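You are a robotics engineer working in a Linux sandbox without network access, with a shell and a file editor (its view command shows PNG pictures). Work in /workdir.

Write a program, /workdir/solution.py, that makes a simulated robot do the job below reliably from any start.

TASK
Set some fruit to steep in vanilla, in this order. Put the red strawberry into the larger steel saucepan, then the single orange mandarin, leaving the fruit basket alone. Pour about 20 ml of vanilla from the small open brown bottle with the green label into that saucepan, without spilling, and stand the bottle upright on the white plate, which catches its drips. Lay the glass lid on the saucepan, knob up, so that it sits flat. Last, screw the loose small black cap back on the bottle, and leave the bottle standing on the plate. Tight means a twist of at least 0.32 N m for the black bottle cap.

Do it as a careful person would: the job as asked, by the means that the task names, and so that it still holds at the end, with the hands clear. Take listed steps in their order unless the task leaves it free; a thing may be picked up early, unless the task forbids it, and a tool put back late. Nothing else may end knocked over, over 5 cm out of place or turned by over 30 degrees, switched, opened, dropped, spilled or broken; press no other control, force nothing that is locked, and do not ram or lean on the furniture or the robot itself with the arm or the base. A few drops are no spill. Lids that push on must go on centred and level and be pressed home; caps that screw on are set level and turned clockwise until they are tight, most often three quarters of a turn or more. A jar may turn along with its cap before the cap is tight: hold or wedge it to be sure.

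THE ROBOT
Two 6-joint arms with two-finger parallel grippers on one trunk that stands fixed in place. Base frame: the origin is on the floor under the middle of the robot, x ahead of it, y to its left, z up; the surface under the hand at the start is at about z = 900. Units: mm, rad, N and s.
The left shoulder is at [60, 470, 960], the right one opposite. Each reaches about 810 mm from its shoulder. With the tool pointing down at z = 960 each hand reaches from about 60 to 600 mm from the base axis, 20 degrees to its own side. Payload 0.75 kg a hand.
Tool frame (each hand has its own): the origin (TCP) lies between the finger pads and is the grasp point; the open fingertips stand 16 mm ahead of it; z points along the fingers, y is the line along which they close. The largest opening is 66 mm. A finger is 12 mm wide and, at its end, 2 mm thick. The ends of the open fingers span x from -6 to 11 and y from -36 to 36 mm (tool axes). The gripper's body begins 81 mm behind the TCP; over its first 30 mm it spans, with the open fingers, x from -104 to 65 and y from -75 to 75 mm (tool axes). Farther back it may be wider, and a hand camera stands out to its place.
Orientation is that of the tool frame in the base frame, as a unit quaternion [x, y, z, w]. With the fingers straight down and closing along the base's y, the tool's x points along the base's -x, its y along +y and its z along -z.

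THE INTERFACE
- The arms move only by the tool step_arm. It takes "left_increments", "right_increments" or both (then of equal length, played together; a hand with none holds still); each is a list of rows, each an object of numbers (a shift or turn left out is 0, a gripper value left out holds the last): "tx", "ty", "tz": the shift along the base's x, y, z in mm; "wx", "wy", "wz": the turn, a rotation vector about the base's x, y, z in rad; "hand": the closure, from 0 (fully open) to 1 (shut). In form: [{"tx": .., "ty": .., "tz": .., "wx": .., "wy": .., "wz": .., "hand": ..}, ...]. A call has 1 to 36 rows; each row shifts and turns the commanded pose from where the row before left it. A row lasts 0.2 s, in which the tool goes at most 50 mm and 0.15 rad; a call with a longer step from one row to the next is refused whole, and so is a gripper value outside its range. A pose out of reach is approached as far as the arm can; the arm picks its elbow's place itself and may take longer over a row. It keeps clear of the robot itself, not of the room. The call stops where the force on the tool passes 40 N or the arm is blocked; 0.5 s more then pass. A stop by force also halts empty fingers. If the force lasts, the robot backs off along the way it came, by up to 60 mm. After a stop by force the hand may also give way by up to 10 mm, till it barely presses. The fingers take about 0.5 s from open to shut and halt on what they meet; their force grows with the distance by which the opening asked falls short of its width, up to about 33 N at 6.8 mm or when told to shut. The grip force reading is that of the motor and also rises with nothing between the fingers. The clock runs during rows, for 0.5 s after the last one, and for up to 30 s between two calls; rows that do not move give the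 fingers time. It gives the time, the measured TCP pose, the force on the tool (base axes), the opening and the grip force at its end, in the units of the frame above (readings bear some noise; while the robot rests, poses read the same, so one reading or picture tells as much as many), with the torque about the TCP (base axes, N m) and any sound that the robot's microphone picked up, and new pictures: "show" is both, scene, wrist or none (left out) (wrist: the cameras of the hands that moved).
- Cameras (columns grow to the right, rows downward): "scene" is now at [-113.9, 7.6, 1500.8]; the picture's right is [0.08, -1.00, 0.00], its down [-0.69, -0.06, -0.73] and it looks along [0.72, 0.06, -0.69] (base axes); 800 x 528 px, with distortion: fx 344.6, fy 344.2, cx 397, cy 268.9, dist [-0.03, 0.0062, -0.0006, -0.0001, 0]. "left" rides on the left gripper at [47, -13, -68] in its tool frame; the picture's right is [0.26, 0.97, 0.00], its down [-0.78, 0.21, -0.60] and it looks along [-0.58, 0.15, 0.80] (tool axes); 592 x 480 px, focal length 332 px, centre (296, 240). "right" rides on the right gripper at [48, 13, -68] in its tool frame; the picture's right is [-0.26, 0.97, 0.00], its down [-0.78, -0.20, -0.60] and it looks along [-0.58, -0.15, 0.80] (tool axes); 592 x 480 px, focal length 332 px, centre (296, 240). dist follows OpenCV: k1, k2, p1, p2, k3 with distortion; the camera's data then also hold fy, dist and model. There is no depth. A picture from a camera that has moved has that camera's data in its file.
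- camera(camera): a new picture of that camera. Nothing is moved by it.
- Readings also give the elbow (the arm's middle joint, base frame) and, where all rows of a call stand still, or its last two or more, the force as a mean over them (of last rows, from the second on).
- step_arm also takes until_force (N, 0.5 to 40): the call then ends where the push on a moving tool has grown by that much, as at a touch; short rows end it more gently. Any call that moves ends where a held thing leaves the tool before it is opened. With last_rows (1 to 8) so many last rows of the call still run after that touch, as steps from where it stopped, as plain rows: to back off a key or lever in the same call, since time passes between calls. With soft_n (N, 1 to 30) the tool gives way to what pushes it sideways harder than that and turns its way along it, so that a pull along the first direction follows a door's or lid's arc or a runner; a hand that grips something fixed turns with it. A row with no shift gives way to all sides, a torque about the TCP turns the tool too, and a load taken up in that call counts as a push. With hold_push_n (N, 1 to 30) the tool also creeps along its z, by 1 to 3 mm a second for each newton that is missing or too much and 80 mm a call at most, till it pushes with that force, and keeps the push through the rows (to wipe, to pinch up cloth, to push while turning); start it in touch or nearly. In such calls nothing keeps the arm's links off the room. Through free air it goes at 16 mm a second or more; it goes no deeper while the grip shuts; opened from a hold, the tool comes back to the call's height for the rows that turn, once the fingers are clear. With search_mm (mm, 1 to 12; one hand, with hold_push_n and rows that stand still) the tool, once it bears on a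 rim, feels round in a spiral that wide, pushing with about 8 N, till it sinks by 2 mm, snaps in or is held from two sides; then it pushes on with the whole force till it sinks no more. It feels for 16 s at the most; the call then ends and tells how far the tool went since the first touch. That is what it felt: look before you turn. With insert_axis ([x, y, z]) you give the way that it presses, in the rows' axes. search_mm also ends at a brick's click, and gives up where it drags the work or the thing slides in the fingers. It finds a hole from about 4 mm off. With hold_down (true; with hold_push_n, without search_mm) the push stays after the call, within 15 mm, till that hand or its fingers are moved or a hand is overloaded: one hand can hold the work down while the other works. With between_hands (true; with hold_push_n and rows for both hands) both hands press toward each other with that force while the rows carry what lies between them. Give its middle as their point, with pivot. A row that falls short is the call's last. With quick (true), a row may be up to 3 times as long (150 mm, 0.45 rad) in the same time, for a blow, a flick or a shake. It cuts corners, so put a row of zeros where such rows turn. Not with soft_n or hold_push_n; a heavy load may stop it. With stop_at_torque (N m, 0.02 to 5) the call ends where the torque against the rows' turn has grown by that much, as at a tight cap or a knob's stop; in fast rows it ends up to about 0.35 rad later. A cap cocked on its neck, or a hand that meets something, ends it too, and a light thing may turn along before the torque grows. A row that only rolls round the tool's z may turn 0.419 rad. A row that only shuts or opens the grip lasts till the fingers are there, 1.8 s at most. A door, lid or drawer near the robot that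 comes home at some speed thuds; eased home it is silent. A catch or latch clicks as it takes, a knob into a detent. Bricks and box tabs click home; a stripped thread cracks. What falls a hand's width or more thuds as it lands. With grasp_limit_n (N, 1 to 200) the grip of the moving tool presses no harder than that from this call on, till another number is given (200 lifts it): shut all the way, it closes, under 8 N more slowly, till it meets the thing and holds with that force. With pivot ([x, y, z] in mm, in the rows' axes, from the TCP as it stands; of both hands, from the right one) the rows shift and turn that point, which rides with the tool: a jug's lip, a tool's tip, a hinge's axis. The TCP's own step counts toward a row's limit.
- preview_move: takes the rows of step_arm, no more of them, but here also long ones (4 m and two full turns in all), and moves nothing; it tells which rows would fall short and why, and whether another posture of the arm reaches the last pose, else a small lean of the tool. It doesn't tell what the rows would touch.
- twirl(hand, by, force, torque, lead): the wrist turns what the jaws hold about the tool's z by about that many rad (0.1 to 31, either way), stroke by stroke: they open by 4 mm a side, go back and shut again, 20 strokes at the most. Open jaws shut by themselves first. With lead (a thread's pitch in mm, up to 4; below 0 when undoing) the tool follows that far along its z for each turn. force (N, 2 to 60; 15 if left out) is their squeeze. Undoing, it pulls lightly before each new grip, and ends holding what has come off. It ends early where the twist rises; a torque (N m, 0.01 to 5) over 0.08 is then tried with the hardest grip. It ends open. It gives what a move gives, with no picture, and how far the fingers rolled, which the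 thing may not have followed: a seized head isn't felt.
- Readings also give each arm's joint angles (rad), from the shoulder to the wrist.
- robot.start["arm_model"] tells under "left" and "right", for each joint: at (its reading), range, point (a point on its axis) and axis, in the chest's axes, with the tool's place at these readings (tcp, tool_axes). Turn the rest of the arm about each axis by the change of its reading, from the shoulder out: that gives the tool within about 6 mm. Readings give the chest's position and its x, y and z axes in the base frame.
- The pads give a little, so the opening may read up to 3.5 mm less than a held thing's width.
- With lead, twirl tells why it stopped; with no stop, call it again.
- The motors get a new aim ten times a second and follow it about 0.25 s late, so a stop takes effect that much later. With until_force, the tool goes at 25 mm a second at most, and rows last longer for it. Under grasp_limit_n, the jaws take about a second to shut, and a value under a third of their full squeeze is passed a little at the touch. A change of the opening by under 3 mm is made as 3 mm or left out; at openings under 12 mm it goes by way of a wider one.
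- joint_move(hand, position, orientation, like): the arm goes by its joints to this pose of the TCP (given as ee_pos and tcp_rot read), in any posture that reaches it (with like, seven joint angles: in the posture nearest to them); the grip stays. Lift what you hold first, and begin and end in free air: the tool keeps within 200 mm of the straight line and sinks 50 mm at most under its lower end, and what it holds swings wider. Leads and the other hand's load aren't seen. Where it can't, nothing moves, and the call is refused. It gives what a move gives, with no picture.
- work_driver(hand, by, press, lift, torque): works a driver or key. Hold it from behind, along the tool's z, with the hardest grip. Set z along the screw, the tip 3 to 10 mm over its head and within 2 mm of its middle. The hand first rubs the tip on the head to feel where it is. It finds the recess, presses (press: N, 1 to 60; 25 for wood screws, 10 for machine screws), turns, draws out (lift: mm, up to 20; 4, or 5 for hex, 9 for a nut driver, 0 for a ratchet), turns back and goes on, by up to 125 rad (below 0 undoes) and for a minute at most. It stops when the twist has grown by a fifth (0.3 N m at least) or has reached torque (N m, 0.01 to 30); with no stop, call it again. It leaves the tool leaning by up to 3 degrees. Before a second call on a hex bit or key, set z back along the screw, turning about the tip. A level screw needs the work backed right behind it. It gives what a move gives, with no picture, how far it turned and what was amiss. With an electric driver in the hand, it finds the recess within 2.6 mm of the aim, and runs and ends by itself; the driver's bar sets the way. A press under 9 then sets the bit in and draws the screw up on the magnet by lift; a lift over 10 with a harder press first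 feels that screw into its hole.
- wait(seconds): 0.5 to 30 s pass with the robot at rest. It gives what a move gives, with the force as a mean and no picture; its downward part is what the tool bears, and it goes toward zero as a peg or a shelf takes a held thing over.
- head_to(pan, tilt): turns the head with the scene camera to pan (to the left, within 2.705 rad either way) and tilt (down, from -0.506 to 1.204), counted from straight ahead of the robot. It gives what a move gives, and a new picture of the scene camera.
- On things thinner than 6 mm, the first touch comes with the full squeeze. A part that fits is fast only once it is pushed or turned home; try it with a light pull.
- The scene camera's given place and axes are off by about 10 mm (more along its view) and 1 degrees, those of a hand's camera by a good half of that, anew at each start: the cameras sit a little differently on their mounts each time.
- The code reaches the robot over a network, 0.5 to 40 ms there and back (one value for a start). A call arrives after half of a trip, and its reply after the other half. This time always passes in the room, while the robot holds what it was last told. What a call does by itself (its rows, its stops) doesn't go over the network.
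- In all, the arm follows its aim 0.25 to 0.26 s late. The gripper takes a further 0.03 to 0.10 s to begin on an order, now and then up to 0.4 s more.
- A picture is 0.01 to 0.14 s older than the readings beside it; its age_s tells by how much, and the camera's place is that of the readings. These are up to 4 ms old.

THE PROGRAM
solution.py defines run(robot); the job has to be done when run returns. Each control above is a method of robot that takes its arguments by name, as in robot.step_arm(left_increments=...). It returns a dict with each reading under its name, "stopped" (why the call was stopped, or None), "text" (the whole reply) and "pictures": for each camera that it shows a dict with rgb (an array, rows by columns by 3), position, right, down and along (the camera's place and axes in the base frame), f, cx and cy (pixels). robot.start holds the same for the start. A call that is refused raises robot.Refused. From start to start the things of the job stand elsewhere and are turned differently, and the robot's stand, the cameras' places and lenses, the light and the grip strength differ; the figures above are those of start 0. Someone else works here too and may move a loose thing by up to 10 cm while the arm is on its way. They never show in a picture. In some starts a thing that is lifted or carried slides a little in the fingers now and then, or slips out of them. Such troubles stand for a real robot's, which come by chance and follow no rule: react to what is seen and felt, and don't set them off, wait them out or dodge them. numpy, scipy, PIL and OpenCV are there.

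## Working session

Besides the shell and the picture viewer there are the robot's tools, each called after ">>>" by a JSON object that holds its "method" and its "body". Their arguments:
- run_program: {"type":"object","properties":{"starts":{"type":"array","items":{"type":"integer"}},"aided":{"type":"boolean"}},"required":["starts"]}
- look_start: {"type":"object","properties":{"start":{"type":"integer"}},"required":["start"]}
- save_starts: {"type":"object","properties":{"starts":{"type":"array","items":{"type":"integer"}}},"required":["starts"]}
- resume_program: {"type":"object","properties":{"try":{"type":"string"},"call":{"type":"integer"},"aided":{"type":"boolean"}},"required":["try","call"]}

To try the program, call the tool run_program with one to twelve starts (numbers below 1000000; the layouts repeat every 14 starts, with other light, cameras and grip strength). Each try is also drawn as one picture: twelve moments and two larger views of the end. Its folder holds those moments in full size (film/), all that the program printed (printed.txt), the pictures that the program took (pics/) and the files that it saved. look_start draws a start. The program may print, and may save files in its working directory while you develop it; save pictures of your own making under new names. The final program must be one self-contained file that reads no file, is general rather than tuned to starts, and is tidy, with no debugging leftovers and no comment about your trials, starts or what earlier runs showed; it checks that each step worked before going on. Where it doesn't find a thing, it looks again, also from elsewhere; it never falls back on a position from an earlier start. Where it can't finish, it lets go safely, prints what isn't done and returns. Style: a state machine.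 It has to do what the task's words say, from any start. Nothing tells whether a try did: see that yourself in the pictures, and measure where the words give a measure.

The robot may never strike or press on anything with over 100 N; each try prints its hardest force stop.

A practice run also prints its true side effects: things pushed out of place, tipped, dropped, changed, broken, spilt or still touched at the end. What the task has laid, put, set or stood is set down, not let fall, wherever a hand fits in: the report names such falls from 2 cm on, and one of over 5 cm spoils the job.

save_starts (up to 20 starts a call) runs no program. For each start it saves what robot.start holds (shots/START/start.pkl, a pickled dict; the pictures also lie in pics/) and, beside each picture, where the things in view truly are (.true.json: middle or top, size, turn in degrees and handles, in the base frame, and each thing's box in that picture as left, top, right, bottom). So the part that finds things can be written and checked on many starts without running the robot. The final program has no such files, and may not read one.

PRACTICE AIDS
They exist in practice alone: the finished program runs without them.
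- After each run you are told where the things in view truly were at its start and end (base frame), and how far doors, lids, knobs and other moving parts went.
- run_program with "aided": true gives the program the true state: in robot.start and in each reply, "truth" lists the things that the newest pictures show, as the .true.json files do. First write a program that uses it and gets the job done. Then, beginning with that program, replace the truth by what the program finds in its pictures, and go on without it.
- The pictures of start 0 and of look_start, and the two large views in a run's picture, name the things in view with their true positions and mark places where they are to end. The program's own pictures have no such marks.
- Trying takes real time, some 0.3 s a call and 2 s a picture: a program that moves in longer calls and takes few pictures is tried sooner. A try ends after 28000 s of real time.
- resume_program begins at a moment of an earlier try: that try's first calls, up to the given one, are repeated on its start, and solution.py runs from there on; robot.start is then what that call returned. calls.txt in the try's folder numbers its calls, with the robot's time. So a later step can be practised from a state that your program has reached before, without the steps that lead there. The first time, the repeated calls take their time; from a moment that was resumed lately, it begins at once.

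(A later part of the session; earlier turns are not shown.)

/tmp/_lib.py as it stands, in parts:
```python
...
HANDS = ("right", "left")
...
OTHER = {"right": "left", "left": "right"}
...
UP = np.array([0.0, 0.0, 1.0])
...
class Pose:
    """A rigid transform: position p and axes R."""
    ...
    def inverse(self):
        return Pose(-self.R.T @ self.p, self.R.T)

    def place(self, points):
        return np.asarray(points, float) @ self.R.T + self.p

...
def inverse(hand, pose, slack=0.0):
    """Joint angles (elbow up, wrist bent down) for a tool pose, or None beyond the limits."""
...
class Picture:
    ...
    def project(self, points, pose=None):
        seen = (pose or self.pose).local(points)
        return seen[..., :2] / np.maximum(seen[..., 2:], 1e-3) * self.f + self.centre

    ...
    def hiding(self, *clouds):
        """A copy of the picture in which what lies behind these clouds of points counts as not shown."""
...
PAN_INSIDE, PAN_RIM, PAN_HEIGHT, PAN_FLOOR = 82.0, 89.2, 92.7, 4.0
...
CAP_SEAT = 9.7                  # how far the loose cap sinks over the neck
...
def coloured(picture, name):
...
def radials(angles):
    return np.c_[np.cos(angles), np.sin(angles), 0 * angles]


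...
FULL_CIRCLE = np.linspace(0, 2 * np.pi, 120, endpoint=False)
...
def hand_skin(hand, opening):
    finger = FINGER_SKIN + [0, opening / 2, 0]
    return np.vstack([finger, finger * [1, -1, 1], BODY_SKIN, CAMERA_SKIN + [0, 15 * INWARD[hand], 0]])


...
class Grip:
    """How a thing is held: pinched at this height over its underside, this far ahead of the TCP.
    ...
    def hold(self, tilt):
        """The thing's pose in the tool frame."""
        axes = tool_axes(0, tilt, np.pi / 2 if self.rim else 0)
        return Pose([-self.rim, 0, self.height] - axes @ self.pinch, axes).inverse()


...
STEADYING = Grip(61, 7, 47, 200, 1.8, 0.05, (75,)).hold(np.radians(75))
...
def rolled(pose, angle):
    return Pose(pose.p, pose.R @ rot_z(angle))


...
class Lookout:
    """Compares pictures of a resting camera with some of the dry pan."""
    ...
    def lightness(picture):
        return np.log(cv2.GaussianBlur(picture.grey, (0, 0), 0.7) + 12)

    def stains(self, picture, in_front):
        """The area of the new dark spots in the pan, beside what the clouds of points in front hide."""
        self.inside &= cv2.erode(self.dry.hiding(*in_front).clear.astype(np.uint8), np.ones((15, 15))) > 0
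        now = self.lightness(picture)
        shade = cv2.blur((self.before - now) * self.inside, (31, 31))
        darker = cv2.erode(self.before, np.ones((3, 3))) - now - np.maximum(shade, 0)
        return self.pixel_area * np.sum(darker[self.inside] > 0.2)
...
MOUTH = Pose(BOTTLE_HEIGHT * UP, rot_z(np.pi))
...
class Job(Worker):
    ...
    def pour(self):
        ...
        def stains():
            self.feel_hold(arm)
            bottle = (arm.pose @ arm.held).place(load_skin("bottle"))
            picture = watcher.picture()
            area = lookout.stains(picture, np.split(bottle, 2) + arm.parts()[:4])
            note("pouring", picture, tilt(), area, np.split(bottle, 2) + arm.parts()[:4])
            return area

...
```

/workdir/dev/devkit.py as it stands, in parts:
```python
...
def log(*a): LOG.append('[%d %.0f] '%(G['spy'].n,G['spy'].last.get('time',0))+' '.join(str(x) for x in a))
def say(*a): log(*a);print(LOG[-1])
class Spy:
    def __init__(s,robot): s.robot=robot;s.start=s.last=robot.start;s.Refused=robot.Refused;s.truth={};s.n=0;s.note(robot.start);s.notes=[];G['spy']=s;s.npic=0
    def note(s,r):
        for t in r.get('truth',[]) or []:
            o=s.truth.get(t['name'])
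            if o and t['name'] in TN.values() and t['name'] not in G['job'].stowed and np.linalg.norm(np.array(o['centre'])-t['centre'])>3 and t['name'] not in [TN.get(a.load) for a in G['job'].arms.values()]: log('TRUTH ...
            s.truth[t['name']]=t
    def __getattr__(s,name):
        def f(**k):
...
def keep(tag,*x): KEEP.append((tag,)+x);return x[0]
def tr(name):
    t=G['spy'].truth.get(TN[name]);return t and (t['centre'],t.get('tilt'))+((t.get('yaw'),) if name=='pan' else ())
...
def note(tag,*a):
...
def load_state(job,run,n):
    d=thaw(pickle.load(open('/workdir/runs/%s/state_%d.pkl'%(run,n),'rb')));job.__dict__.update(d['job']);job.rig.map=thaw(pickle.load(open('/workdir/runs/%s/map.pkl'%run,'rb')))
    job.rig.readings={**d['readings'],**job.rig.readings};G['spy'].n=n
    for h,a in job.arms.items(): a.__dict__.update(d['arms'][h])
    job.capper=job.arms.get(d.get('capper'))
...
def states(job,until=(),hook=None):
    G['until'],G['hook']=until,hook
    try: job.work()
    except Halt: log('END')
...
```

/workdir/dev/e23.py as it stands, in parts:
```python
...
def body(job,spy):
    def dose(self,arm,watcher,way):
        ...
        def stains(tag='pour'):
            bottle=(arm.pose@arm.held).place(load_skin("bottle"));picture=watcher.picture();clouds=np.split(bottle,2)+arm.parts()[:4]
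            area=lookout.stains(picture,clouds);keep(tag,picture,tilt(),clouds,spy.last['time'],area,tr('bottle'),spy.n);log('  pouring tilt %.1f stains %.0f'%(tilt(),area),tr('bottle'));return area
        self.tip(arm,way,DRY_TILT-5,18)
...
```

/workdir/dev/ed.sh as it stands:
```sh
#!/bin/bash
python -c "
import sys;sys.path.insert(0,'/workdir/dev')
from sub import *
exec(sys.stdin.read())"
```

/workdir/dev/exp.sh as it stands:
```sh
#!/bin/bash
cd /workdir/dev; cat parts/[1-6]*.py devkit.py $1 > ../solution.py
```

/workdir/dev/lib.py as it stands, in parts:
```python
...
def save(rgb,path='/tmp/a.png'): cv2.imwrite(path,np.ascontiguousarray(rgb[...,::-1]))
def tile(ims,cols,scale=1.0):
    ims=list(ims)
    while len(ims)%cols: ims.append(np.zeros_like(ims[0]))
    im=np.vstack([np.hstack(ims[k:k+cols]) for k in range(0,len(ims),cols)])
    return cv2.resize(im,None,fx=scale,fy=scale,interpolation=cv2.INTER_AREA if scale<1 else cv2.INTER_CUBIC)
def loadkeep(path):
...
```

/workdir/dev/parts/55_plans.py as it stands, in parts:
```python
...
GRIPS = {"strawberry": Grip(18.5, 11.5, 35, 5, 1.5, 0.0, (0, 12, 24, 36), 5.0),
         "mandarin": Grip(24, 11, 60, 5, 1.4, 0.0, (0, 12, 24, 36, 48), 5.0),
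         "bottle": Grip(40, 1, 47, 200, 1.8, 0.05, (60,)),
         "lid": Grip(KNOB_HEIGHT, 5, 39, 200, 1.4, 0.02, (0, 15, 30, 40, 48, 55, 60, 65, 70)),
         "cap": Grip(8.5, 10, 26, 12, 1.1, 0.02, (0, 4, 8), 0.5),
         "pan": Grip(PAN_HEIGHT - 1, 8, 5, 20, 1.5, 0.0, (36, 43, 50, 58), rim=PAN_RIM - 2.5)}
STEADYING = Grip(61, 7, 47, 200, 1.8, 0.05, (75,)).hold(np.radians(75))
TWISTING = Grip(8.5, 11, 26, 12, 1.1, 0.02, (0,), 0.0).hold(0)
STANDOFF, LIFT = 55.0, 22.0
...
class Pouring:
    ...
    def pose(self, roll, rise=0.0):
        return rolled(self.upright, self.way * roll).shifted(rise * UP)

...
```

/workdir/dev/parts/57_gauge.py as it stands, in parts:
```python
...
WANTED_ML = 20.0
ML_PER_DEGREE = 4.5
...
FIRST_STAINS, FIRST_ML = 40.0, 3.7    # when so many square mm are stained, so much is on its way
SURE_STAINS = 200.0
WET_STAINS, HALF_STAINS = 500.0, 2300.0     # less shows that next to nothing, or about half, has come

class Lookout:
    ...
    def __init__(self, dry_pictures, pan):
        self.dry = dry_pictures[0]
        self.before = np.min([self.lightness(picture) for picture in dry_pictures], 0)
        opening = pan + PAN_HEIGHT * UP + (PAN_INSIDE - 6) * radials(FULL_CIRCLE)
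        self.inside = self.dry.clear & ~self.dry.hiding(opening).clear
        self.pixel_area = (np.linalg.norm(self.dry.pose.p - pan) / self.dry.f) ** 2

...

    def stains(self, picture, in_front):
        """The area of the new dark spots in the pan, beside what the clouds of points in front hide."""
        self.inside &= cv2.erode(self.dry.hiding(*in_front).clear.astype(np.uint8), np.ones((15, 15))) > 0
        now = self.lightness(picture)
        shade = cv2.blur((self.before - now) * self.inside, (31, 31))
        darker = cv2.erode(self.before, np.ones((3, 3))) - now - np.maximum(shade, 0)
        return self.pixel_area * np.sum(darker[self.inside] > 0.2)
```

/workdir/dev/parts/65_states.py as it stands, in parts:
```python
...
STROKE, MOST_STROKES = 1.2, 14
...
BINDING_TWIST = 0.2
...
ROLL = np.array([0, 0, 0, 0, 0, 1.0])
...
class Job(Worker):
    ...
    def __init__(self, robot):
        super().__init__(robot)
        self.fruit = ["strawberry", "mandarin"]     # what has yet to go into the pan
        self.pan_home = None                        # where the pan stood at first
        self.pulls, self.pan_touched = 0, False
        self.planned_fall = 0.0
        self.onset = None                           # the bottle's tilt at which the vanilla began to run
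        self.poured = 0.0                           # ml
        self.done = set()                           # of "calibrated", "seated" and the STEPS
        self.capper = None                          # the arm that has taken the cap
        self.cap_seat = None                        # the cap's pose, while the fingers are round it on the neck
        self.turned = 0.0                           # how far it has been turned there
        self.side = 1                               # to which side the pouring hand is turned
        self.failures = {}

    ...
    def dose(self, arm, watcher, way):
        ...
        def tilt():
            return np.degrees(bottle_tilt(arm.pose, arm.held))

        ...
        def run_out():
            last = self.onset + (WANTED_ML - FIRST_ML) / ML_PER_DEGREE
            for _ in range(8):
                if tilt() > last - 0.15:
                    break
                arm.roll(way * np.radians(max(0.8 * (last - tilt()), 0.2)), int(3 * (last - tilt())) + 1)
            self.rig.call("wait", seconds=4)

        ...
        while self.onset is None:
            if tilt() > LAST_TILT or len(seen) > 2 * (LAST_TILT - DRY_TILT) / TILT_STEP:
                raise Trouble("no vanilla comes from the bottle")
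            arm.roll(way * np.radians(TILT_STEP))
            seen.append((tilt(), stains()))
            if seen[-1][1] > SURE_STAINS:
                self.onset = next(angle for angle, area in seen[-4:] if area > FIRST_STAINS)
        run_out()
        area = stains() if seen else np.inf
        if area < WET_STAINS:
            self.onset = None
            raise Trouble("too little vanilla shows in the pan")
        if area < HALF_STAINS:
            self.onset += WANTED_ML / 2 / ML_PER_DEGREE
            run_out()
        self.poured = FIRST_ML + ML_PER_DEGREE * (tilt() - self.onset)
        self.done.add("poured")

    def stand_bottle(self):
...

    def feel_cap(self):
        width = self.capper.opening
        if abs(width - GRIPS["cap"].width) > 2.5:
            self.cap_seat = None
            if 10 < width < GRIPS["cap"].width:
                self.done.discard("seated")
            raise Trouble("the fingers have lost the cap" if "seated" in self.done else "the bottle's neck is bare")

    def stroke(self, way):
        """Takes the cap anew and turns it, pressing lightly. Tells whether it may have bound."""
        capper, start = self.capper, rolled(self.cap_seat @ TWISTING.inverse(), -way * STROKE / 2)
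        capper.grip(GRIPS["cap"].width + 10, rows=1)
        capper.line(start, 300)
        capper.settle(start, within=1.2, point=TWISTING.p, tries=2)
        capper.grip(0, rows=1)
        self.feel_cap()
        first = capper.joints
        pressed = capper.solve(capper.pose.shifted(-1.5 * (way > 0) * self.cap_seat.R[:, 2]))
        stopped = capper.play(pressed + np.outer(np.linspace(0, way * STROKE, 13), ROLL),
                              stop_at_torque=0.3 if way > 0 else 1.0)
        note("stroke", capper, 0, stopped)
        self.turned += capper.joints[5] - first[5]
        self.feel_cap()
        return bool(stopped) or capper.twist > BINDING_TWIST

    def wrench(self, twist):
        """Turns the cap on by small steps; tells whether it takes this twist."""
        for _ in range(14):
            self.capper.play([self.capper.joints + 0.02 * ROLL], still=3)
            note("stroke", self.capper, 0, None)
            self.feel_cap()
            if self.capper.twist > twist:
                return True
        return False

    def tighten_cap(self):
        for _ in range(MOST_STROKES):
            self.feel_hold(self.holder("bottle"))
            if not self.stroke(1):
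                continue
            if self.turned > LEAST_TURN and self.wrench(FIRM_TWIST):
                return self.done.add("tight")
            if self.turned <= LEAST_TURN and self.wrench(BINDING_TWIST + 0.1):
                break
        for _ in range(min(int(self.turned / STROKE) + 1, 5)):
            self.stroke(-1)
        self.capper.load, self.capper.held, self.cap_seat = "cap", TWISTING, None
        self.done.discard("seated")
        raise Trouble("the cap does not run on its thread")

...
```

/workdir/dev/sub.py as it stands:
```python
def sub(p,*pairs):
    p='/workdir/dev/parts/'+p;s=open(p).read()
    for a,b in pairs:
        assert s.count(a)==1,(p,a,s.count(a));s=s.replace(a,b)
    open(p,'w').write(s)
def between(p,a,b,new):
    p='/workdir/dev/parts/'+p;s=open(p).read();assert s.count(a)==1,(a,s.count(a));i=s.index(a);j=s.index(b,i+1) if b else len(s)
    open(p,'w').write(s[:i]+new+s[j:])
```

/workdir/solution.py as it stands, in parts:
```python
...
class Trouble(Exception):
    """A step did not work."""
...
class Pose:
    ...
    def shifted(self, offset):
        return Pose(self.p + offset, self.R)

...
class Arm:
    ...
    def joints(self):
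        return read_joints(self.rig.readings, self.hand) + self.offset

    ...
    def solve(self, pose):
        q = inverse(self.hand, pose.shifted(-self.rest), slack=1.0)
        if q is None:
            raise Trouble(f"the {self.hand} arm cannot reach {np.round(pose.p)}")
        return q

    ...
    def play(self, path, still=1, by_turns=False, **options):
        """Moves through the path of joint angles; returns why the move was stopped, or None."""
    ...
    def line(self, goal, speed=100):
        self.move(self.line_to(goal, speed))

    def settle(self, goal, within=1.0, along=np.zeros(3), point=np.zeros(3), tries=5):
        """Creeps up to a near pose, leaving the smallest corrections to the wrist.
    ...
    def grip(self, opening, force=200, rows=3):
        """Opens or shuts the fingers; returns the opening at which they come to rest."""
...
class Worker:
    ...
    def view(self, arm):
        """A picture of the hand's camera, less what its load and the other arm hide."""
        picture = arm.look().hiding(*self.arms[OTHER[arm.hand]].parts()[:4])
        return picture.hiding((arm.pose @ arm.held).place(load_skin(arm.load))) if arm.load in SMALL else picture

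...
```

```bash
cd /workdir/dev; cat parts/40_things.py
```

```text
# ----------------------------------------------------------------------------------------------
# The things of the job: their shapes, and how they are found in pictures
# ----------------------------------------------------------------------------------------------

# A thing's frame has its origin in the middle of its underside.
PAN_INSIDE, PAN_RIM, PAN_HEIGHT, PAN_FLOOR = 82.0, 89.2, 92.7, 4.0
PLATE_WELL, PLATE_RIM, PLATE_HEIGHT, PLATE_FLOOR = 66.0, 100.0, 20.4, 6.0
LID_RIM, LID_RIM_HEIGHT, KNOB_RADIUS, KNOB_HEIGHT = 89.9, 10.7, 21.0, 52.0
LID_SEAT = PAN_HEIGHT - 5.5     # how high the lid's underside lies when it is on the pan
BOTTLE_RADIUS, BOTTLE_HEIGHT, LABEL = 24.7, 123.5, (10.0, 65.5)
CAP_RADIUS, CAP_HEIGHT, CAP_TOP = 13.5, 16.0, (13.3, 15.7)
CAP_SEAT = 9.7                  # how far the loose cap sinks over the neck
LID_GLASS, MOUTH_OUTSIDE, MOUTH_INSIDE = 78.8, 10.0, 8.5
KNOB_PROFILE = ((0, 31.2), (11.8, 31.2), (8.8, 41.4), (12, 44.5), (19.1, 47), (20.3, 49), (20.8, 53.6),
                (19.3, 56.7), (12.3, 58.6), (0, 58.6))
BOTTLE_PROFILE = ((0, 0), (22.5, 0), (24.7, 3), (24.7, 68), (23.5, 75), (21.5, 80.3), (16.5, 85.8),
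                  (11.1, 90.7), (10.2, 95), (11.6, 107.2), (9.9, 111), (9.9, 123.5), (0, 123.5))
CAP_PROFILE = ((0, 0), (13.5, 0), (13.5, 14.8), (12.3, 16), (0, 16))
FRUIT = ("strawberry", "mandarin")
SMALL = FRUIT + ("bottle", "cap")
SEARCH_LOW, SEARCH_HIGH = np.array([220.0, -520.0]), np.array([780.0, 600.0])


def tone(picture, name):
    """Channels that are the higher, the more a pixel is bright, dark or warm; or all three colours."""
    if name not in picture.tones:
        r, g, b = cv2.split(cv2.GaussianBlur(picture.rgb.astype(np.float32), (0, 0), 0.6))
        picture.tones[name] = {"bright": lambda: [np.sqrt(r + g + b) / 14],
                               "dark": lambda: [np.sqrt(r + g + b) / -14],
                               "warm": lambda: [4 * (r - b) / (r + b + 300)],
                               "any": lambda: [np.sqrt(channel) / 8 for channel in (r, g, b)]}[name]()
    return picture.tones[name]


def coloured(picture, name):
    r, g, b = cv2.split(cv2.GaussianBlur(picture.rgb.astype(np.float32), (0, 0), 1.5))
    if name == "red":
        return (r > 1.55 * g + 6) & (r > 1.55 * b + 6) & (g - b < 0.2 * (r - b))
    if name == "orange":
        return (r > 1.6 * b + 30) & (g - b > 0.2 * (r - b)) & (g - b < 0.75 * (r - b))
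    return (g > 1.15 * r + 4) & (b > 1.05 * r + 2) & (b < 1.1 * g)


# An outline is a list of edges: the tone that is high inside, and points with their tangents and
# outward directions.

def radials(angles):
    return np.c_[np.cos(angles), np.sin(angles), 0 * angles]


def arc(name, radius, z, angles, outward=None):
    radial = radials(angles)
    outward = radial if outward is None else np.tile(outward, (len(angles), 1))
    return name, radius * radial + z * UP, np.cross(UP, radial), outward


def silhouette(name, profile, eye, spacing):
    """The edge, as seen from the eye, of a turned body with these corners (radius, z) from below up."""
    radius, z = np.transpose(profile)
    dr, dz = np.diff(radius), np.diff(z)
    facing, distance = np.arctan2(eye[1], eye[0]), np.hypot(eye[0], eye[1])
    halves = np.arccos(np.clip((dz * radius[:-1] + dr * (eye[2] - z[:-1])) / (dz * distance + 1e-9), -1, 1))
    normals = unit(np.c_[dz, -dr])
    rows = []    # angle, radius, z, the tangent's radial, round and upward parts, the normal's two

    def shares(length):
        count = int(length / spacing + 0.5)
        return (np.arange(count) + 0.5) / max(count, 1)
    for k, half in enumerate(halves):
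        if 0 < half < np.pi:
            rows += [(half, radius[k] + s * dr[k], z[k] + s * dz[k], dr[k], 0, dz[k], *normals[k])
                     for s in shares(np.hypot(dr[k], dz[k]))]
        if k:
            turn = halves[k - 1] - half
            rows += [(half + s * turn, radius[k], z[k], 0, 1, 0, *(normals[k] + normals[k - 1]))
                     for s in shares(abs(turn) * radius[k])]
    rows = np.tile(np.reshape(rows, (-1, 8)), (2, 1))
    radial = radials(facing + rows[:, 0] * np.repeat([1, -1], len(rows) // 2))
    points = rows[:, 1:2] * radial + rows[:, 2:3] * UP
    tangents = unit(rows[:, 3:4] * radial + rows[:, 4:5] * np.cross(UP, radial) + rows[:, 5:6] * UP)
    levels = np.arange(z[0] + 0.5, z[-1], 2)
    share = (levels - points[:, 2:]) / (eye[2] - points[:, 2:] + 1e-6)
    passing = np.linalg.norm(points[:, None, :2] + share[..., None] * (eye - points)[:, None, :2], axis=2)
    free = np.all(passing > np.interp(levels, z, radius) - 0.4, 1)
    return name, points[free], tangents[free], (rows[:, 6:7] * radial + rows[:, 7:8] * UP)[free]


FULL_CIRCLE = np.linspace(0, 2 * np.pi, 120, endpoint=False)


def ring_outline(radius, z):
    return lambda eye: [arc("bright", radius, z, FULL_CIRCLE)]


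def lid_outline(eye):
    """From above its steel ring, from close by its knob."""
    edges = []
    if eye[2] > 110:
        edges += [arc("bright", LID_RIM, LID_RIM_HEIGHT, FULL_CIRCLE),
                  arc("any", LID_GLASS, LID_RIM_HEIGHT, FULL_CIRCLE[::2])]
    if np.linalg.norm(eye) < 330 or not edges:
        edges.append(silhouette("any", KNOB_PROFILE, eye, 3))
    return edges


def ball_outline(radius, half_height, middle):
    axes = np.array([radius, radius, half_height])

    def outline(eye):
        toward = (eye - middle * UP) / axes
        u = unit(np.cross(toward, [1.0, 0.1, 0.0]))
        angles = np.linspace(0, 2 * np.pi, 48, endpoint=False)[:, None]
        radial = np.cos(angles) * u + np.sin(angles) * np.cross(unit(toward), u)
        share = 1 / max(toward @ toward, 1.1)
        rim = share * toward + np.sqrt(1 - share) * radial
        return [("warm", rim * axes + middle * UP, unit(np.cross(toward, radial) * axes), radial)]
    return outline


def bottle_outline(eye):
    """Without the top, which the cap may cover."""
    name, *edge = silhouette("any", BOTTLE_PROFILE, eye, 4)
    half = np.arccos(min(BOTTLE_RADIUS / (np.hypot(eye[0], eye[1]) + 1e-6), 1))
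    front = np.arctan2(eye[1], eye[0]) + half * np.linspace(-0.85, 0.85, int(10 * half))
    return [(name, *(part[edge[0][:, 2] < 106] for part in edge)),
            arc("bright", BOTTLE_RADIUS, LABEL[1], front, UP), arc("bright", BOTTLE_RADIUS, LABEL[0], front, -UP)]


def mouth_outline(_):
    return [arc("any", radius, 0, FULL_CIRCLE[::3]) for radius in (MOUTH_OUTSIDE, MOUTH_INSIDE)]


def capped_outline(eye):
    """The cap on the neck, in the mouth's frame."""
    return [silhouette("any", np.array(CAP_PROFILE) - [0, CAP_SEAT + 2], eye, 2.5)]


def cap_outline(eye):
    return [silhouette("dark", CAP_PROFILE, eye, 2.5)]


def probes(pictures, outline, pose):
    """For each edge in view: picture, tone, points, pixels, normals and pixels per mm; and how many
    whole outlines' worth that is."""
    found, visible = [], 0.0
    for picture in pictures:
        edges = outline(pose.local(picture.pose.p))
        for name, points, tangents, outwards in edges:
            uv, along, out = (picture.project(pose.place(points + 0.1 * d)) for d in (0, tangents, outwards))
            normals = (along - uv)[:, ::-1] * [1, -1]
            normals /= np.linalg.norm(normals, axis=1, keepdims=True) + 1e-9
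            normals *= np.where(((out - uv) * normals).sum(1, keepdims=True) < 0, 1, -1)
            depth = picture.pose.local(pose.place(points))[:, 2]
            shown = picture.shows(uv, 4) & (depth > 25)
            if shown.any():
                visible += shown.sum() / sum(len(edge[1]) for edge in edges)
                found.append((picture, name, points[shown], uv[shown], normals[shown],
                              picture.f / np.median(depth[shown])))
    return found, visible


def best_match(edges, guess, basis):
    """The step, among the likely ones, that lays the edges on the most contrast."""
    tables, slopes, pitches = [], [], []
    for picture, name, points, uv, normals, scale in edges:
        slope = np.transpose([((picture.project(guess.nudged(0.01 * column).place(points)) - uv) * normals).sum(1)
                              for column in basis.T]) * 100
        pitch = max(np.linalg.norm(slope, axis=1).max() / 20, 0.5)
        table = np.maximum(slopes_across(tone(picture, name), uv, normals, pitch * np.arange(-60, 61)), 0)
        table = (table / (table + 0.05)).astype(np.float32)
        tables.append(cv2.GaussianBlur(table, (13, 1), 1.6) - cv2.blur(table, (31, 1)))
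        slopes.append(slope / pitch)
    table, slope = np.vstack(tables), np.vstack(slopes)
    _, strengths, directions = np.linalg.svd(slope, full_matrices=False)
    ranges = [np.linspace(-2.5, 2.5, 2 * int(1.2 * strength / np.sqrt(len(slope))) + 1) * (strength**2 > len(slope))
              for strength in strengths[:3]]
    steps = np.stack(np.meshgrid(*ranges), -1).reshape(-1, len(ranges)) @ directions[:3]
    steps = steps[(steps**2).sum(1) < 8]
    columns = np.clip(np.round(steps @ slope.T).astype(int) + 60, 0, 120)
    return steps[np.argmax(table[np.arange(len(table)), columns].mean(1) - 0.003 * (steps**2).sum(1))]


def fit_outline(pictures, outline, guess, basis, slack=0.5):
    """Moves an outline onto the pictures' edges. The basis' columns are its likely shifts and turns.

    Returns the pose, the share of the visible outline that lies on edges, and how many whole
    outlines' worth was visible.
    """
    def misfit(x):
        pose = guess.nudged(basis @ x)
        return np.concatenate([((picture.project(pose.place(points)) - found) * normals).sum(1) / noise
                               for picture, points, found, normals, noise in seen] + [x])

    edges, visible = probes(pictures, outline, guess)
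    if sum(len(edge[2]) for edge in edges) < 10:
        return guess, 0.0, visible
    step = best_match(edges, guess, basis)
    for reach in (2.5, 2.0):
        edges, visible = probes(pictures, outline, guess.nudged(basis @ step))
        seen = []
        for picture, name, points, uv, normals, scale in edges:
            offset, slope = strongest_edges(tone(picture, name), uv, normals, max(2 * reach * slack * scale, reach))
            good = slope > 0.035
            seen.append((picture, points[good], (uv + offset[:, None] * normals)[good], normals[good],
                         np.hypot(0.5, scale * slack)))
        if sum(len(edge[1]) for edge in seen) < 10:
            return guess, 0.0, visible
        step = least_squares(misfit, step, loss="cauchy", max_nfev=8).x
    fitting = np.sum(np.abs(misfit(step)[:-len(step)]) < 1.1)
    return guess.nudged(basis @ step), fitting / sum(len(edge[2]) for edge in edges), visible


def sliding(spread):
    """The basis of a thing that may stand elsewhere on its floor."""
    return spread * np.eye(6)[:, :2]


def about(basis, pivot, origin):
    """A basis of shifts and turns of the pivot, as those of the origin."""
    return np.vstack([basis[:3] + np.cross(basis[3:].T, origin - pivot).T, basis[3:]])


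def blob_guesses(colour, height, area):
    """Places under patches of a colour that have about the right size."""
    def guesses(pictures, floor):
        found = []
        for picture in pictures:
            mask = cv2.morphologyEx((coloured(picture, colour) & picture.clear).astype(np.uint8),
                                    cv2.MORPH_CLOSE, np.ones((7, 7), np.uint8))
            _, _, stats, middles = cv2.connectedComponentsWithStats(mask)
            for pixels, uv in zip(stats[1:, 4], middles[1:]):
                point = picture.on_level(uv, floor + height)
                share = pixels * (picture.pose.local(point)[2] / picture.f) ** 2 / area
                if pixels > 25 and 0.12 < share < 2.5:
                    if colour == "teal":
                        point = point + 18 * unit(at_height(point - picture.pose.p, 0))
                    found.append((abs(np.log(share)), at_height(point, floor)))
        return [point for _, point in sorted(found, key=lambda entry: entry[0])]
    return guesses


def ring_guesses(name, radius, height):
    """Places where the pictures, laid flat at the ring's height, show a circle of its size."""
    pitch = min(2.5, radius / 9)
    size = ((SEARCH_HIGH - SEARCH_LOW) / pitch).astype(int)
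    y, x = np.mgrid[-int(radius / pitch) - 3:int(radius / pitch) + 4,
                    -int(radius / pitch) - 3:int(radius / pitch) + 4].astype(np.float32) + 1e-3
    ring = np.exp(-0.5 * (np.hypot(x, y) - radius / pitch) ** 2)
    ring /= ring.sum()

    def guesses(pictures, floor):
        votes, voters = 0.0, 0.3
        for picture in pictures:
            view = floor + height, SEARCH_LOW, size, pitch
            flat = picture.from_above(tone(picture, name)[0], *view)
            valid = cv2.erode(picture.from_above(picture.clear.astype(np.float32), *view), np.ones((3, 3)))
            rows, columns = np.indices(flat.shape)
            points = np.stack([columns * pitch + SEARCH_LOW[0], rows * pitch + SEARCH_LOW[1],
                               np.full(flat.shape, floor + height)], -1)
            valid = ((valid > 0.99) & (picture.pose.local(points)[..., 2] > 10)).astype(np.float32)
            gy, gx = np.gradient(cv2.GaussianBlur(flat, (0, 0), 0.7))
            weight = valid / (np.hypot(gx, gy) + 0.08)
            votes = votes - sum(cv2.filter2D(g * weight, -1, ring * d / np.hypot(x, y),
                                             borderType=cv2.BORDER_CONSTANT) for g, d in ((gx, x), (gy, y)))
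            voters = voters + cv2.filter2D(valid, -1, ring, borderType=cv2.BORDER_CONSTANT)
        score = (votes / voters).astype(np.float32)
        peaks = np.argwhere((score == cv2.dilate(score, np.ones((15, 15)))) & (score > 0.08))
        peaks = peaks[np.argsort(-score[tuple(peaks.T)])]
        return [at_height(peak[::-1] * pitch + SEARCH_LOW, floor) for peak in peaks]
    return guesses


class Kind:
    """How a thing looks, and the columns (radius, height) that it fills."""

    def __init__(self, guesses, outline, slack, columns, colour=None, share=0.0, least=0.45):
        self.guesses, self.outline, self.slack, self.columns = guesses, outline, slack, columns
        self.colour, self.share, self.least = colour, share, least
        self.middle = np.vstack([edge[1] for edge in outline(np.array([500.0, 0, 500]))])[:, 2].mean()

    def shows_colour(self, picture, pose):
        points = np.vstack([edge[1] for edge in self.outline(pose.local(picture.pose.p))])
        inside = picture.clear & ~picture.hiding(pose.place(points)).clear
        return inside.sum() > 30 and coloured(picture, self.colour)[inside].mean() > self.share

    def fit(self, pictures, guess, basis):
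        """Like fit_outline; the colour of a thing that has one counts for it or against it."""
        pose, support, visible = fit_outline(pictures, self.outline, guess, basis, self.slack)
        if self.colour:
            support += 0.15 if any(self.shows_colour(picture, pose) for picture in pictures) else -0.15
        return pose, support, visible


KINDS = {
    "plate": Kind(ring_guesses("bright", PLATE_RIM, PLATE_HEIGHT), ring_outline(PLATE_RIM, PLATE_HEIGHT),
                  0.6, []),
    "pan": Kind(ring_guesses("bright", PAN_RIM, PAN_HEIGHT), ring_outline(PAN_RIM, PAN_HEIGHT), 0.6,
                [(PAN_RIM, PAN_HEIGHT)]),
    "lid": Kind(ring_guesses("bright", LID_RIM, LID_RIM_HEIGHT), lid_outline, 0.5,
                [(LID_RIM, 16), (60, 30), (KNOB_RADIUS, 58)]),
    "strawberry": Kind(blob_guesses("red", 20, 1250), ball_outline(18.3, 22, 18.5), 1.8, [(22, 44)], "red", 0.4),
    "mandarin": Kind(blob_guesses("orange", 23, 2800), ball_outline(32, 27.5, 22.5), 1.5, [(31, 46)], "orange", 0.4),
    "bottle": Kind(blob_guesses("teal", 34, 1100), bottle_outline, 0.5,
                   [(BOTTLE_RADIUS, 85), (13, BOTTLE_HEIGHT)], "teal", 0.02),
    "cap": Kind(ring_guesses("dark", CAP_RADIUS + 1, CAP_HEIGHT - 5), cap_outline, 0.4,
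                [(CAP_RADIUS, CAP_HEIGHT)]),
}
# On the dark counter, what stands out of the cap is the sheen of its top.
FALLEN_CAP = Kind(ring_guesses("bright", *CAP_TOP), ring_outline(*CAP_TOP), 0.4, [], least=0.66)


def kind_on(name, floor):
    return FALLEN_CAP if name == "cap" and floor < COUNTER + 1 else KINDS[name]


def find(name, pictures, floor=COUNTER, near=None, within=140, least=0.0):
    """The place of a thing that stands on the floor, or None where the pictures do not show it."""
    kind = kind_on(name, floor)
    tried, best = [], (max(least, kind.least), None)

    def guesses():
        if near is not None:
            yield at_height(near, floor)
        yield from kind.guesses(pictures, floor)
    for guess in guesses():
        if (np.any(guess[:2] < SEARCH_LOW) or np.any(guess[:2] > SEARCH_HIGH)
                or near is not None and flat_distance(guess, near) > within
                or any(flat_distance(guess, other) < 10 for other in tried)):
            continue
        pose, support, visible = kind.fit(pictures, Pose(guess), sliding(6))
        note("fit", name, guess, pose, support, visible)
        if support > 0.75 and visible > 0.14 and near is not None and flat_distance(pose.p, near) < 5:
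            return pose.p
        tried.append(pose.p if support > 0.6 else np.zeros(3))
        best = max(best, (support * min(visible / 0.6, 1), pose.p), key=lambda option: option[0])
        if len(tried) > 4:
            break
    return best[1]


def true_scale(pictures):
    """By how much the pictures' common frame must grow for the steel rings to have their known size."""
    ratios = []
    for name in ("pan", "lid"):
        place = find(name, pictures)
        for picture in pictures if place is not None else ():
            toward = np.r_[unit(picture.pose.p - place), 0, 0, 0]
            pose, support, visible = fit_outline([picture], KINDS[name].outline, Pose(place),
                                                 np.c_[sliding(1.5), 3 * toward])
            if support > 0.6 and visible > 0.75:
                ratios.append((picture.pose.p[2] - pose.p[2]) / (picture.pose.p[2] - COUNTER))
    return np.clip(np.median(ratios), 0.985, 1.015) if ratios else 1.0
```

```bash
cd /workdir/dev; cat > t60.py <<'E'
from lib import *
ims=[]
for d in sorted(glob.glob('/workdir/runs/0[34]*/keep.pkl')):
    if d.split('/')[3][:3] not in ('036','037','038','039','040','042','045'): continue
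    K=loadkeep(d)
    dry=[k for k in K if k[0]=='dry'];pour=[k for k in K if k[0]=='pour']
    if not dry or not pour: continue
    pan=dry[0][2];L=Lookout([k[1] for k in dry[-3:]],pan)
    out=[]
    for k in pour:
        area=L.stains(k[1],k[3])
        floor=L.inside&~L.dry.hiding(pan+PAN_FLOOR*UP+(PAN_INSIDE-2)*radials(FULL_CIRCLE)).clear
        fr=lambda p:cv2.dilate((coloured(p,'red')|coloured(p,'orange')).astype(np.uint8),np.ones((3,3)))>0
        bare=floor&~fr(L.dry)
        now=L.lightness(k[1])
        dark=(L.before-now>0.3)
        out.append('%.0f/%.2f/%.2f'%(area,area/(bare.sum()*L.pixel_area),dark[bare].mean()))
    print(d.split('/')[3],'floor %.0f bare %.0f'%(floor.sum()*L.pixel_area,bare.sum()*L.pixel_area),'tilt %.1f'%pour[-1][2],out[-3:])
    im=pour[-1][1].rgb.copy();c=L.dry.project(pan+40*UP).astype(int)
    e=cv2.morphologyEx(bare.astype(np.uint8),cv2.MORPH_GRADIENT,np.ones((2,2)))>0;im[e]=(0,255,0)
    im=cv2.copyMakeBorder(im,150,150,150,150,0)[c[1]+30:c[1]+270,c[0]+30:c[0]+270];cv2.putText(im,d.split('/')[3][1:],(2,14),0,0.5,(255,255,0),1);ims.append(im)
save(tile(ims,6))
E
python t60.py
```

```text
036_start0 floor 13221 bare 6840 tilt 87.3 ['91/0.01/0.02', '334/0.05/0.05', '3577/0.52/0.37']
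036_start7 floor 15835 bare 10541 tilt 90.5 ['79/0.01/0.00', '208/0.02/0.02', '4992/0.47/0.59']
036_start8 floor 16413 bare 10467 tilt 89.7 ['86/0.01/0.00', '271/0.03/0.01', '4957/0.47/0.48']
036_start9 floor 15678 bare 10511 tilt 88.5 ['35/0.00/0.00', '268/0.03/0.03', '3646/0.35/0.36']
038_start10 floor 15109 bare 10399 tilt 84.5 ['4/0.00/0.00', '141/0.01/0.01', '313/0.03/0.04']
038_start12 floor 14393 bare 9833 tilt 88.1 ['118/0.01/0.01', '183/0.02/0.01', '940/0.10/0.03']
038_start3 floor 16706 bare 11123 tilt 82.5 ['7/0.00/0.01', '92/0.01/0.01', '343/0.03/0.02']
038_start31 floor 16398 bare 11091 tilt 86.2 ['35/0.00/0.00', '97/0.01/0.00', '343/0.03/0.00']
038_start8 floor 15884 bare 10614 tilt 87.1 ['35/0.00/0.00', '169/0.02/0.01', '305/0.03/0.04']
042_start17 floor 16997 bare 11669 tilt 86.9 ['57/0.00/0.00', '638/0.05/0.02', '4531/0.39/0.50']
042_start24 floor 16405 bare 11561 tilt 88.7 ['100/0.01/0.01', '247/0.02/0.02', '5233/0.45/0.47']
042_start25 floor 16754 bare 12026 tilt 90.7 ['0/0.00/0.00', '215/0.02/0.02', '5872/0.49/0.52']
042_start26 floor 15912 bare 10746 tilt 87.1 ['153/0.01/0.01', '300/0.03/0.02', '6353/0.59/0.59']
045_start17 floor 9845 bare 4336 tilt 86.1 ['19/0.00/0.00', '251/0.06/0.01', '2833/0.65/0.51']
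045_start27 floor 14502 bare 8702 tilt 86.9 ['131/0.01/0.01', '301/0.03/0.03', '2992/0.34/0.30']
045_start30 floor 6782 bare 3734 tilt 88.7 ['48/0.01/0.02', '605/0.16/0.19', '1637/0.44/0.41']
045_start32 floor 13074 bare 7888 tilt 89.5 ['63/0.01/0.01', '475/0.06/0.06', '4769/0.60/0.56']
```

View /tmp/a.png

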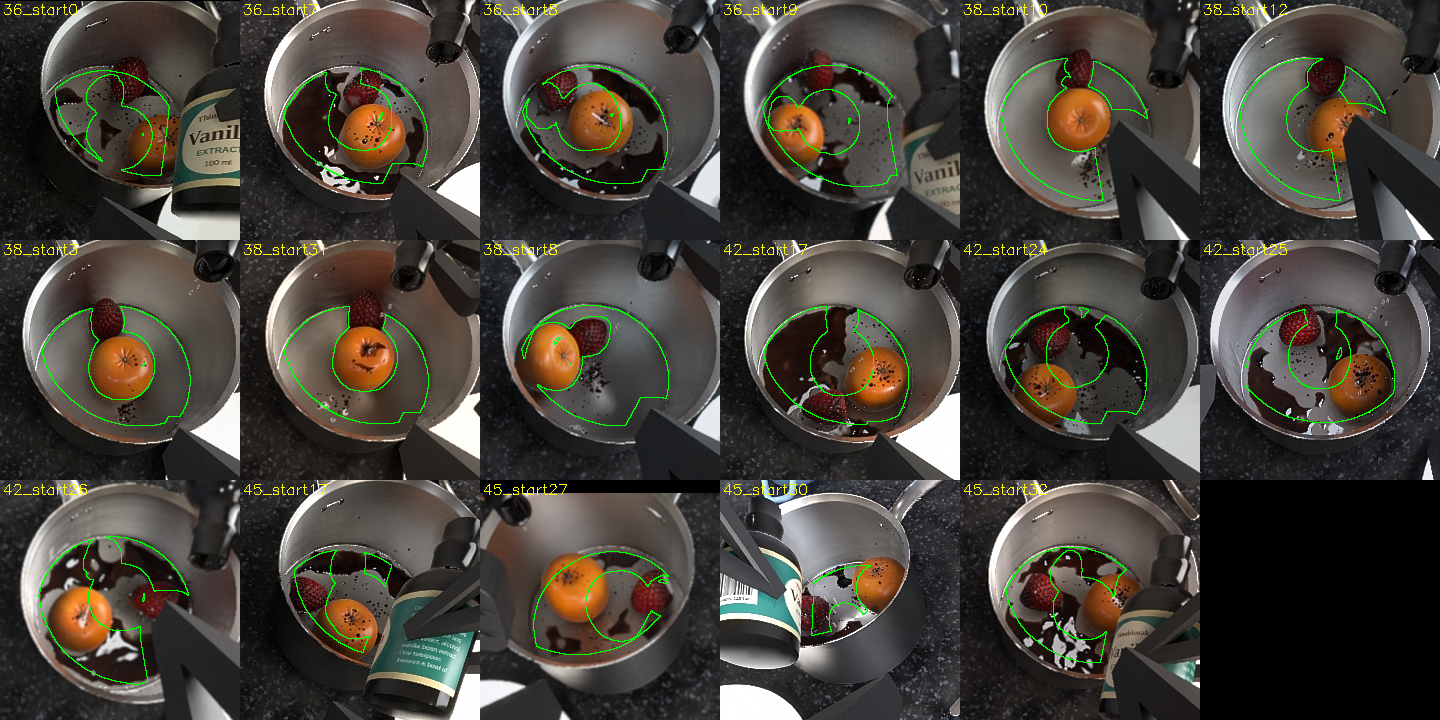

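```bash
cd /workdir/dev; cat > t61.py <<'E'
from lib import *
for holder in HANDS:
  capper=OTHER[holder]
  hp=STEADYING.inverse().place(hand_skin(holder,47))   # in bottle frame
  T=cKDTree(hp)
  for depth in (11,5,0,-4):
    held=Grip(8.5,depth,26,12,1,0,(0,),1.0).hold(0)
    seat=MOUTH@Pose(-(CAP_SEAT+3)*UP)
    out=[]
    for roll in np.linspace(-0.6,0.9,6):
        tool=rolled(seat@held.inverse(),roll)
        d,i=T.query(tool.place(hand_skin(capper,36)));k=d.argmin()
        out.append('%.0f'%d[k])
    print(holder,depth,out,hand_skin(capper,36)[k],hand_skin(holder,47)[i[k]])
E
python t61.py
```

```text
right 11 ['27', '22', '22', '22', '27', '14'] [-30.  75. -77.] [-108.   -25.  -116.5]
right 5 ['22', '17', '16', '17', '22', '9'] [-30.  75. -77.] [-104.  -25. -108.]
right 0 ['19', '12', '12', '12', '19', '6'] [-30.  75. -77.] [-104.  -25. -108.]
right -4 ['17', '9', '8', '9', '17', '6'] [-30.  75. -77.] [-104.  -25. -108.]
left 11 ['27', '22', '22', '22', '27', '14'] [-30.  75. -77.] [-108.   -25.  -116.5]
left 5 ['22', '17', '16', '17', '22', '9'] [-30.  75. -77.] [-104.  -25. -108.]
left 0 ['19', '12', '12', '12', '19', '6'] [-30.  75. -77.] [-104.  -25. -108.]
left -4 ['17', '9', '8', '9', '17', '6'] [-30.  75. -77.] [-104.  -25. -108.]
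```

```bash
cd /workdir/dev; ./ed.sh <<'E'
sub('55_plans.py',("TWISTING = Grip(8.5, 11, 26, 12, 1.1, 0.02, (0,), 0.0).hold(0)","TWISTING = Grip(8.5, 4, 26, 12, 1.1, 0.02, (0,), 2.5).hold(0)"))
between('65_states.py',"    def feel_cap(self):","    def wrench(self",'''    def feel_cap(self):
        """A cap that the fingers miss again and again is no longer on the neck."""
        if abs(self.capper.opening - GRIPS["cap"].width) < 2.5:
            self.misses = 0
            return
        self.cap_seat, self.misses = None, self.misses + 1
        if self.misses > 2:
            self.done.discard("seated")
        raise Trouble("the fingers have lost the cap")

    def stroke(self, way, held):
        """Takes the cap anew and turns it, pressing lightly. Tells whether it may have bound."""
        capper, start = self.capper, rolled(self.cap_seat @ held.inverse(), -way * STROKE / 2)
        capper.grip(GRIPS["cap"].width + 10, rows=1)
        capper.line(start, 300)
        capper.settle(start, within=1.2, point=held.p, tries=2)
        capper.grip(0, rows=1)
        self.feel_cap()
        first = capper.joints
        pressed = capper.solve(capper.pose.shifted(-1.5 * (way > 0) * self.cap_seat.R[:, 2]))
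        stopped = capper.play(pressed + np.outer(np.linspace(0, way * STROKE, 16), ROLL),
                              stop_at_torque=BINDING_TWIST if way > 0 else 1.0)
        note("stroke", capper, 0, stopped)
        self.turned += capper.joints[5] - first[5]
        self.feel_cap()
        return bool(stopped) or capper.twist > BINDING_TWIST

''')
sub('65_states.py',("if not self.stroke(1):","if not self.stroke(1, TWISTING):"),
("""        for _ in range(min(int(self.turned / STROKE) + 1, 5)):
            self.stroke(-1)
        self.capper.load, self.capper.held, self.cap_seat = "cap", TWISTING, None
""","""        held = GRIPS["cap"].hold(0)
        for _ in range(min(int(self.turned / STROKE) + 1, 5)):
            self.stroke(-1, held)
        self.capper.load, self.capper.held, self.cap_seat = "cap", held, None
"""),
("""        self.side = 1   ""","""        self.misses = 0                             # how often in a row the fingers have missed it there
        self.side = 1   """),
("""        area = stains() if seen else np.inf
        if area < WET_STAINS:""","""        share = stains() / lookout.bare_floor() if seen else 1.0
        if share < WET_SHARE:"""),
("        if area < HALF_STAINS:","        if share < HALF_SHARE:"),
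("""            self.onset += WANTED_ML / 2 / ML_PER_DEGREE
            run_out()
        self.poured = FIRST_ML + ML_PER_DEGREE * (tilt() - self.onset)
""","""            self.onset += WANTED_ML / 2 / ML_PER_DEGREE
            run_out()
        note("share", share)
        self.poured = FIRST_ML + ML_PER_DEGREE * (tilt() - self.onset)
"""))
sub('57_gauge.py',("WET_STAINS, HALF_STAINS = 500.0, 2300.0     # less shows that next to nothing, or about half, has come",
"WET_SHARE, HALF_SHARE = 0.06, 0.2     # less of the floor stained: next to nothing, or half at most, has come"),
("""        self.pixel_area =""","""        floor = pan + PAN_FLOOR * UP + (PAN_INSIDE - 2) * radials(FULL_CIRCLE)
        self.floor = ~(self.dry.hiding(floor).clear | coloured(self.dry, "red") | coloured(self.dry, "orange"))
        self.pixel_area ="""),
("""    def stains(self""","""    def bare_floor(self):
        \"\"\"The area of the pan's floor that is in view.\"\"\"
        return self.pixel_area * max(np.sum(self.floor & self.inside), 1)

    def stains(self"""))
E
python - <<'E'
s=open('/workdir/dev/devkit.py').read()
s=s.replace("            s.truth[t['name']]=t\n","""            if t['name'] in('strawberry','mandarin') and 'poured' in G['job'].done:
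                o=s.fruit.get(t['name'])
                if o is None or r.get('time',0)-o[0]>8: log('FRUIT',t['name'],t['centre'],t.get('tilt'),t.get('yaw'),'real/sim %.1f'%(sum(n[1] for n in s.notes[-10:])/max(s.notes[-1][2]-s.notes[-10][2],1) if len(s.notes)>10 and s.notes[-1][2] and s.notes[-10][2] else 0));s.fruit[t['name']]=(r.get('time',0),)
            s.truth[t['name']]=t
""").replace("s.truth={};s.n=0;","s.truth={};s.fruit={};s.n=0;")
open('/workdir/dev/devkit.py','w').write(s)
E
cat > e28.py <<'E'
def body(job,spy):
    load_state(job,'045_start32',302)
    states(job)
    for _ in range(4):
        spy.wait(seconds=2);spy.camera(camera='scene');say(tr('strawberry'),tr('mandarin'))
E
./exp.sh e28.py; python -c "import ast;ast.parse(open('/workdir/solution.py').read())"; sed -n 300,304p ../runs/045_start32/calls.txt | cut -c1-150
```

```text
300 429.8 s step_arm
301 431.3 s step_arm
302 431.3 s camera
303 434.1 s step_arm
304 435.5 s step_arm
```

>>> {"method": "resume_program", "body": {"try": "045_start32", "call": 302, "aided": true}}

```text
start 32: the program crashed; ended at 431 s after 0 calls; force stops 0; side effects: vanilla bottle is still touched; vanilla bottle/cap is still touched; picture: runs/046_start32/film.png
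truly, at the start (base frame, mm): strawberry middle [427.0, -158.0, 922.0], turned -178.0 degrees; saucepan middle [693.0, 30.0, 949.0], turned 0.0 degrees; mandarin middle [580.0, 200.0, 923.0], turned -90.0 degrees; vanilla extract bottle middle [509.0, -198.0, 962.0], turned -155.0 degrees; side plate middle [395.0, -10.0, 910.0], turned -90.0 degrees; saucepan lid middle [441.0, 251.0, 929.0], turned 87.0 degrees; silicone spatula middle [430.0, 500.0, 906.0], turned -90.0 degrees; ramekin middle [650.0, -410.0, 923.0], turned -90.0 degrees; hob power key middle [644.0, 505.0, 903.0], slid to -0.0 (shut 0.0, open 2.0); hob plus key middle [644.0, 542.0, 903.0], slid to -0.0 (shut 0.0, open 2.0); hob minus key middle [644.0, 570.0, 903.0], slid to -0.0 (shut 0.0, open 2.0)
truly, at the end (base frame, mm): strawberry middle [620.0, 82.0, 920.0], turned -165.0 degrees; saucepan middle [658.0, 46.0, 949.0], turned -3.0 degrees; mandarin middle [601.0, 13.0, 928.0], turned -47.0 degrees; vanilla extract bottle middle [367.0, 21.0, 968.0], turned -131.0 degrees; side plate middle [393.0, -10.0, 910.0], turned -92.0 degrees; saucepan lid middle [576.0, 52.0, 1016.0], turned 171.0 degrees; black bottle cap middle [418.0, -271.0, 983.0], turned 31.0 degrees; ramekin middle [650.0, -410.0, 923.0], turned -90.0 degrees; whisk middle [730.0, -290.0, 927.0], turned 3.0 degrees; teaspoon middle [680.0, -200.0, 907.0], turned -4.0 degrees; spoon middle [690.0, -135.0, 909.0], turned 2.0 degrees; ramekin middle [780.0, -420.0, 923.0], turned -90.0 degrees; top baking drawer middle [495.0, 365.0, 756.0], slid to 0.0 (shut 0.0, open 380.0); measuring cup middle [704.0, 253.0, 928.0], turned -125.0 degrees
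truly, parts that move: hob power key slides from 0 (shut) to 2 (open) mm: -0 at the start, -0 to -0 on the way, -0 at the end; hob plus key slides from 0 (shut) to 2 (open) mm: -0 at the start, -0 to -0 on the way, -0 at the end; hob minus key slides from 0 (shut) to 2 (open) mm: -0 at the start, -0 to -0 on the way, -0 at the end; back right ring key slides from 0 (shut) to 2 (open) mm: -0 at the start, -0 to -0 on the way, -0 at the end; top baking drawer slides from 0 (shut) to 380 (open) mm: 0 at the start, 0 to 0 on the way, 0 at the end; front right ring key slides from 0 (shut) to 2 (open) mm: -0 at the start, -0 to -0 on the way, -0 at the end; dial turns from 0 (shut) to 355 (open) degrees: 0 at the start, 0 to 0 on the way, 0 at the end; second baking drawer slides from 0 (shut) to 380 (open) mm: 0 at the start, 0 to 0 on the way, 0 at the end
Traceback (most recent call last):
  File "solution.py", line 2608, in run
    spy=Spy(robot);G['job']=job=Job(spy)
  File "solution.py", line 2519, in __init__
    def __init__(s,robot): s.robot=robot;s.start=s.last=robot.start;s.Refused=robot.Refused;s.truth={};s.fruit={};s.n=0;s.note(robot.start);s.notes=[];G['spy']=s;s.npic=0
                                                                                                                        ~~~~~~^^^^^^^^^^^^^
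  File "solution.py", line 2524, in note
    if t['name'] in('strawberry','mandarin') and 'poured' in G['job'].done:
                                                             ~^^^^^^^
KeyError: 'job'
```

```bash
cd /workdir/dev; sed -i "s/and 'poured' in G\['job'\].done:/and 'job' in G and 'poured' in G['job'].done:/" devkit.py; ./exp.sh e28.py
```

```text
(no output)
```

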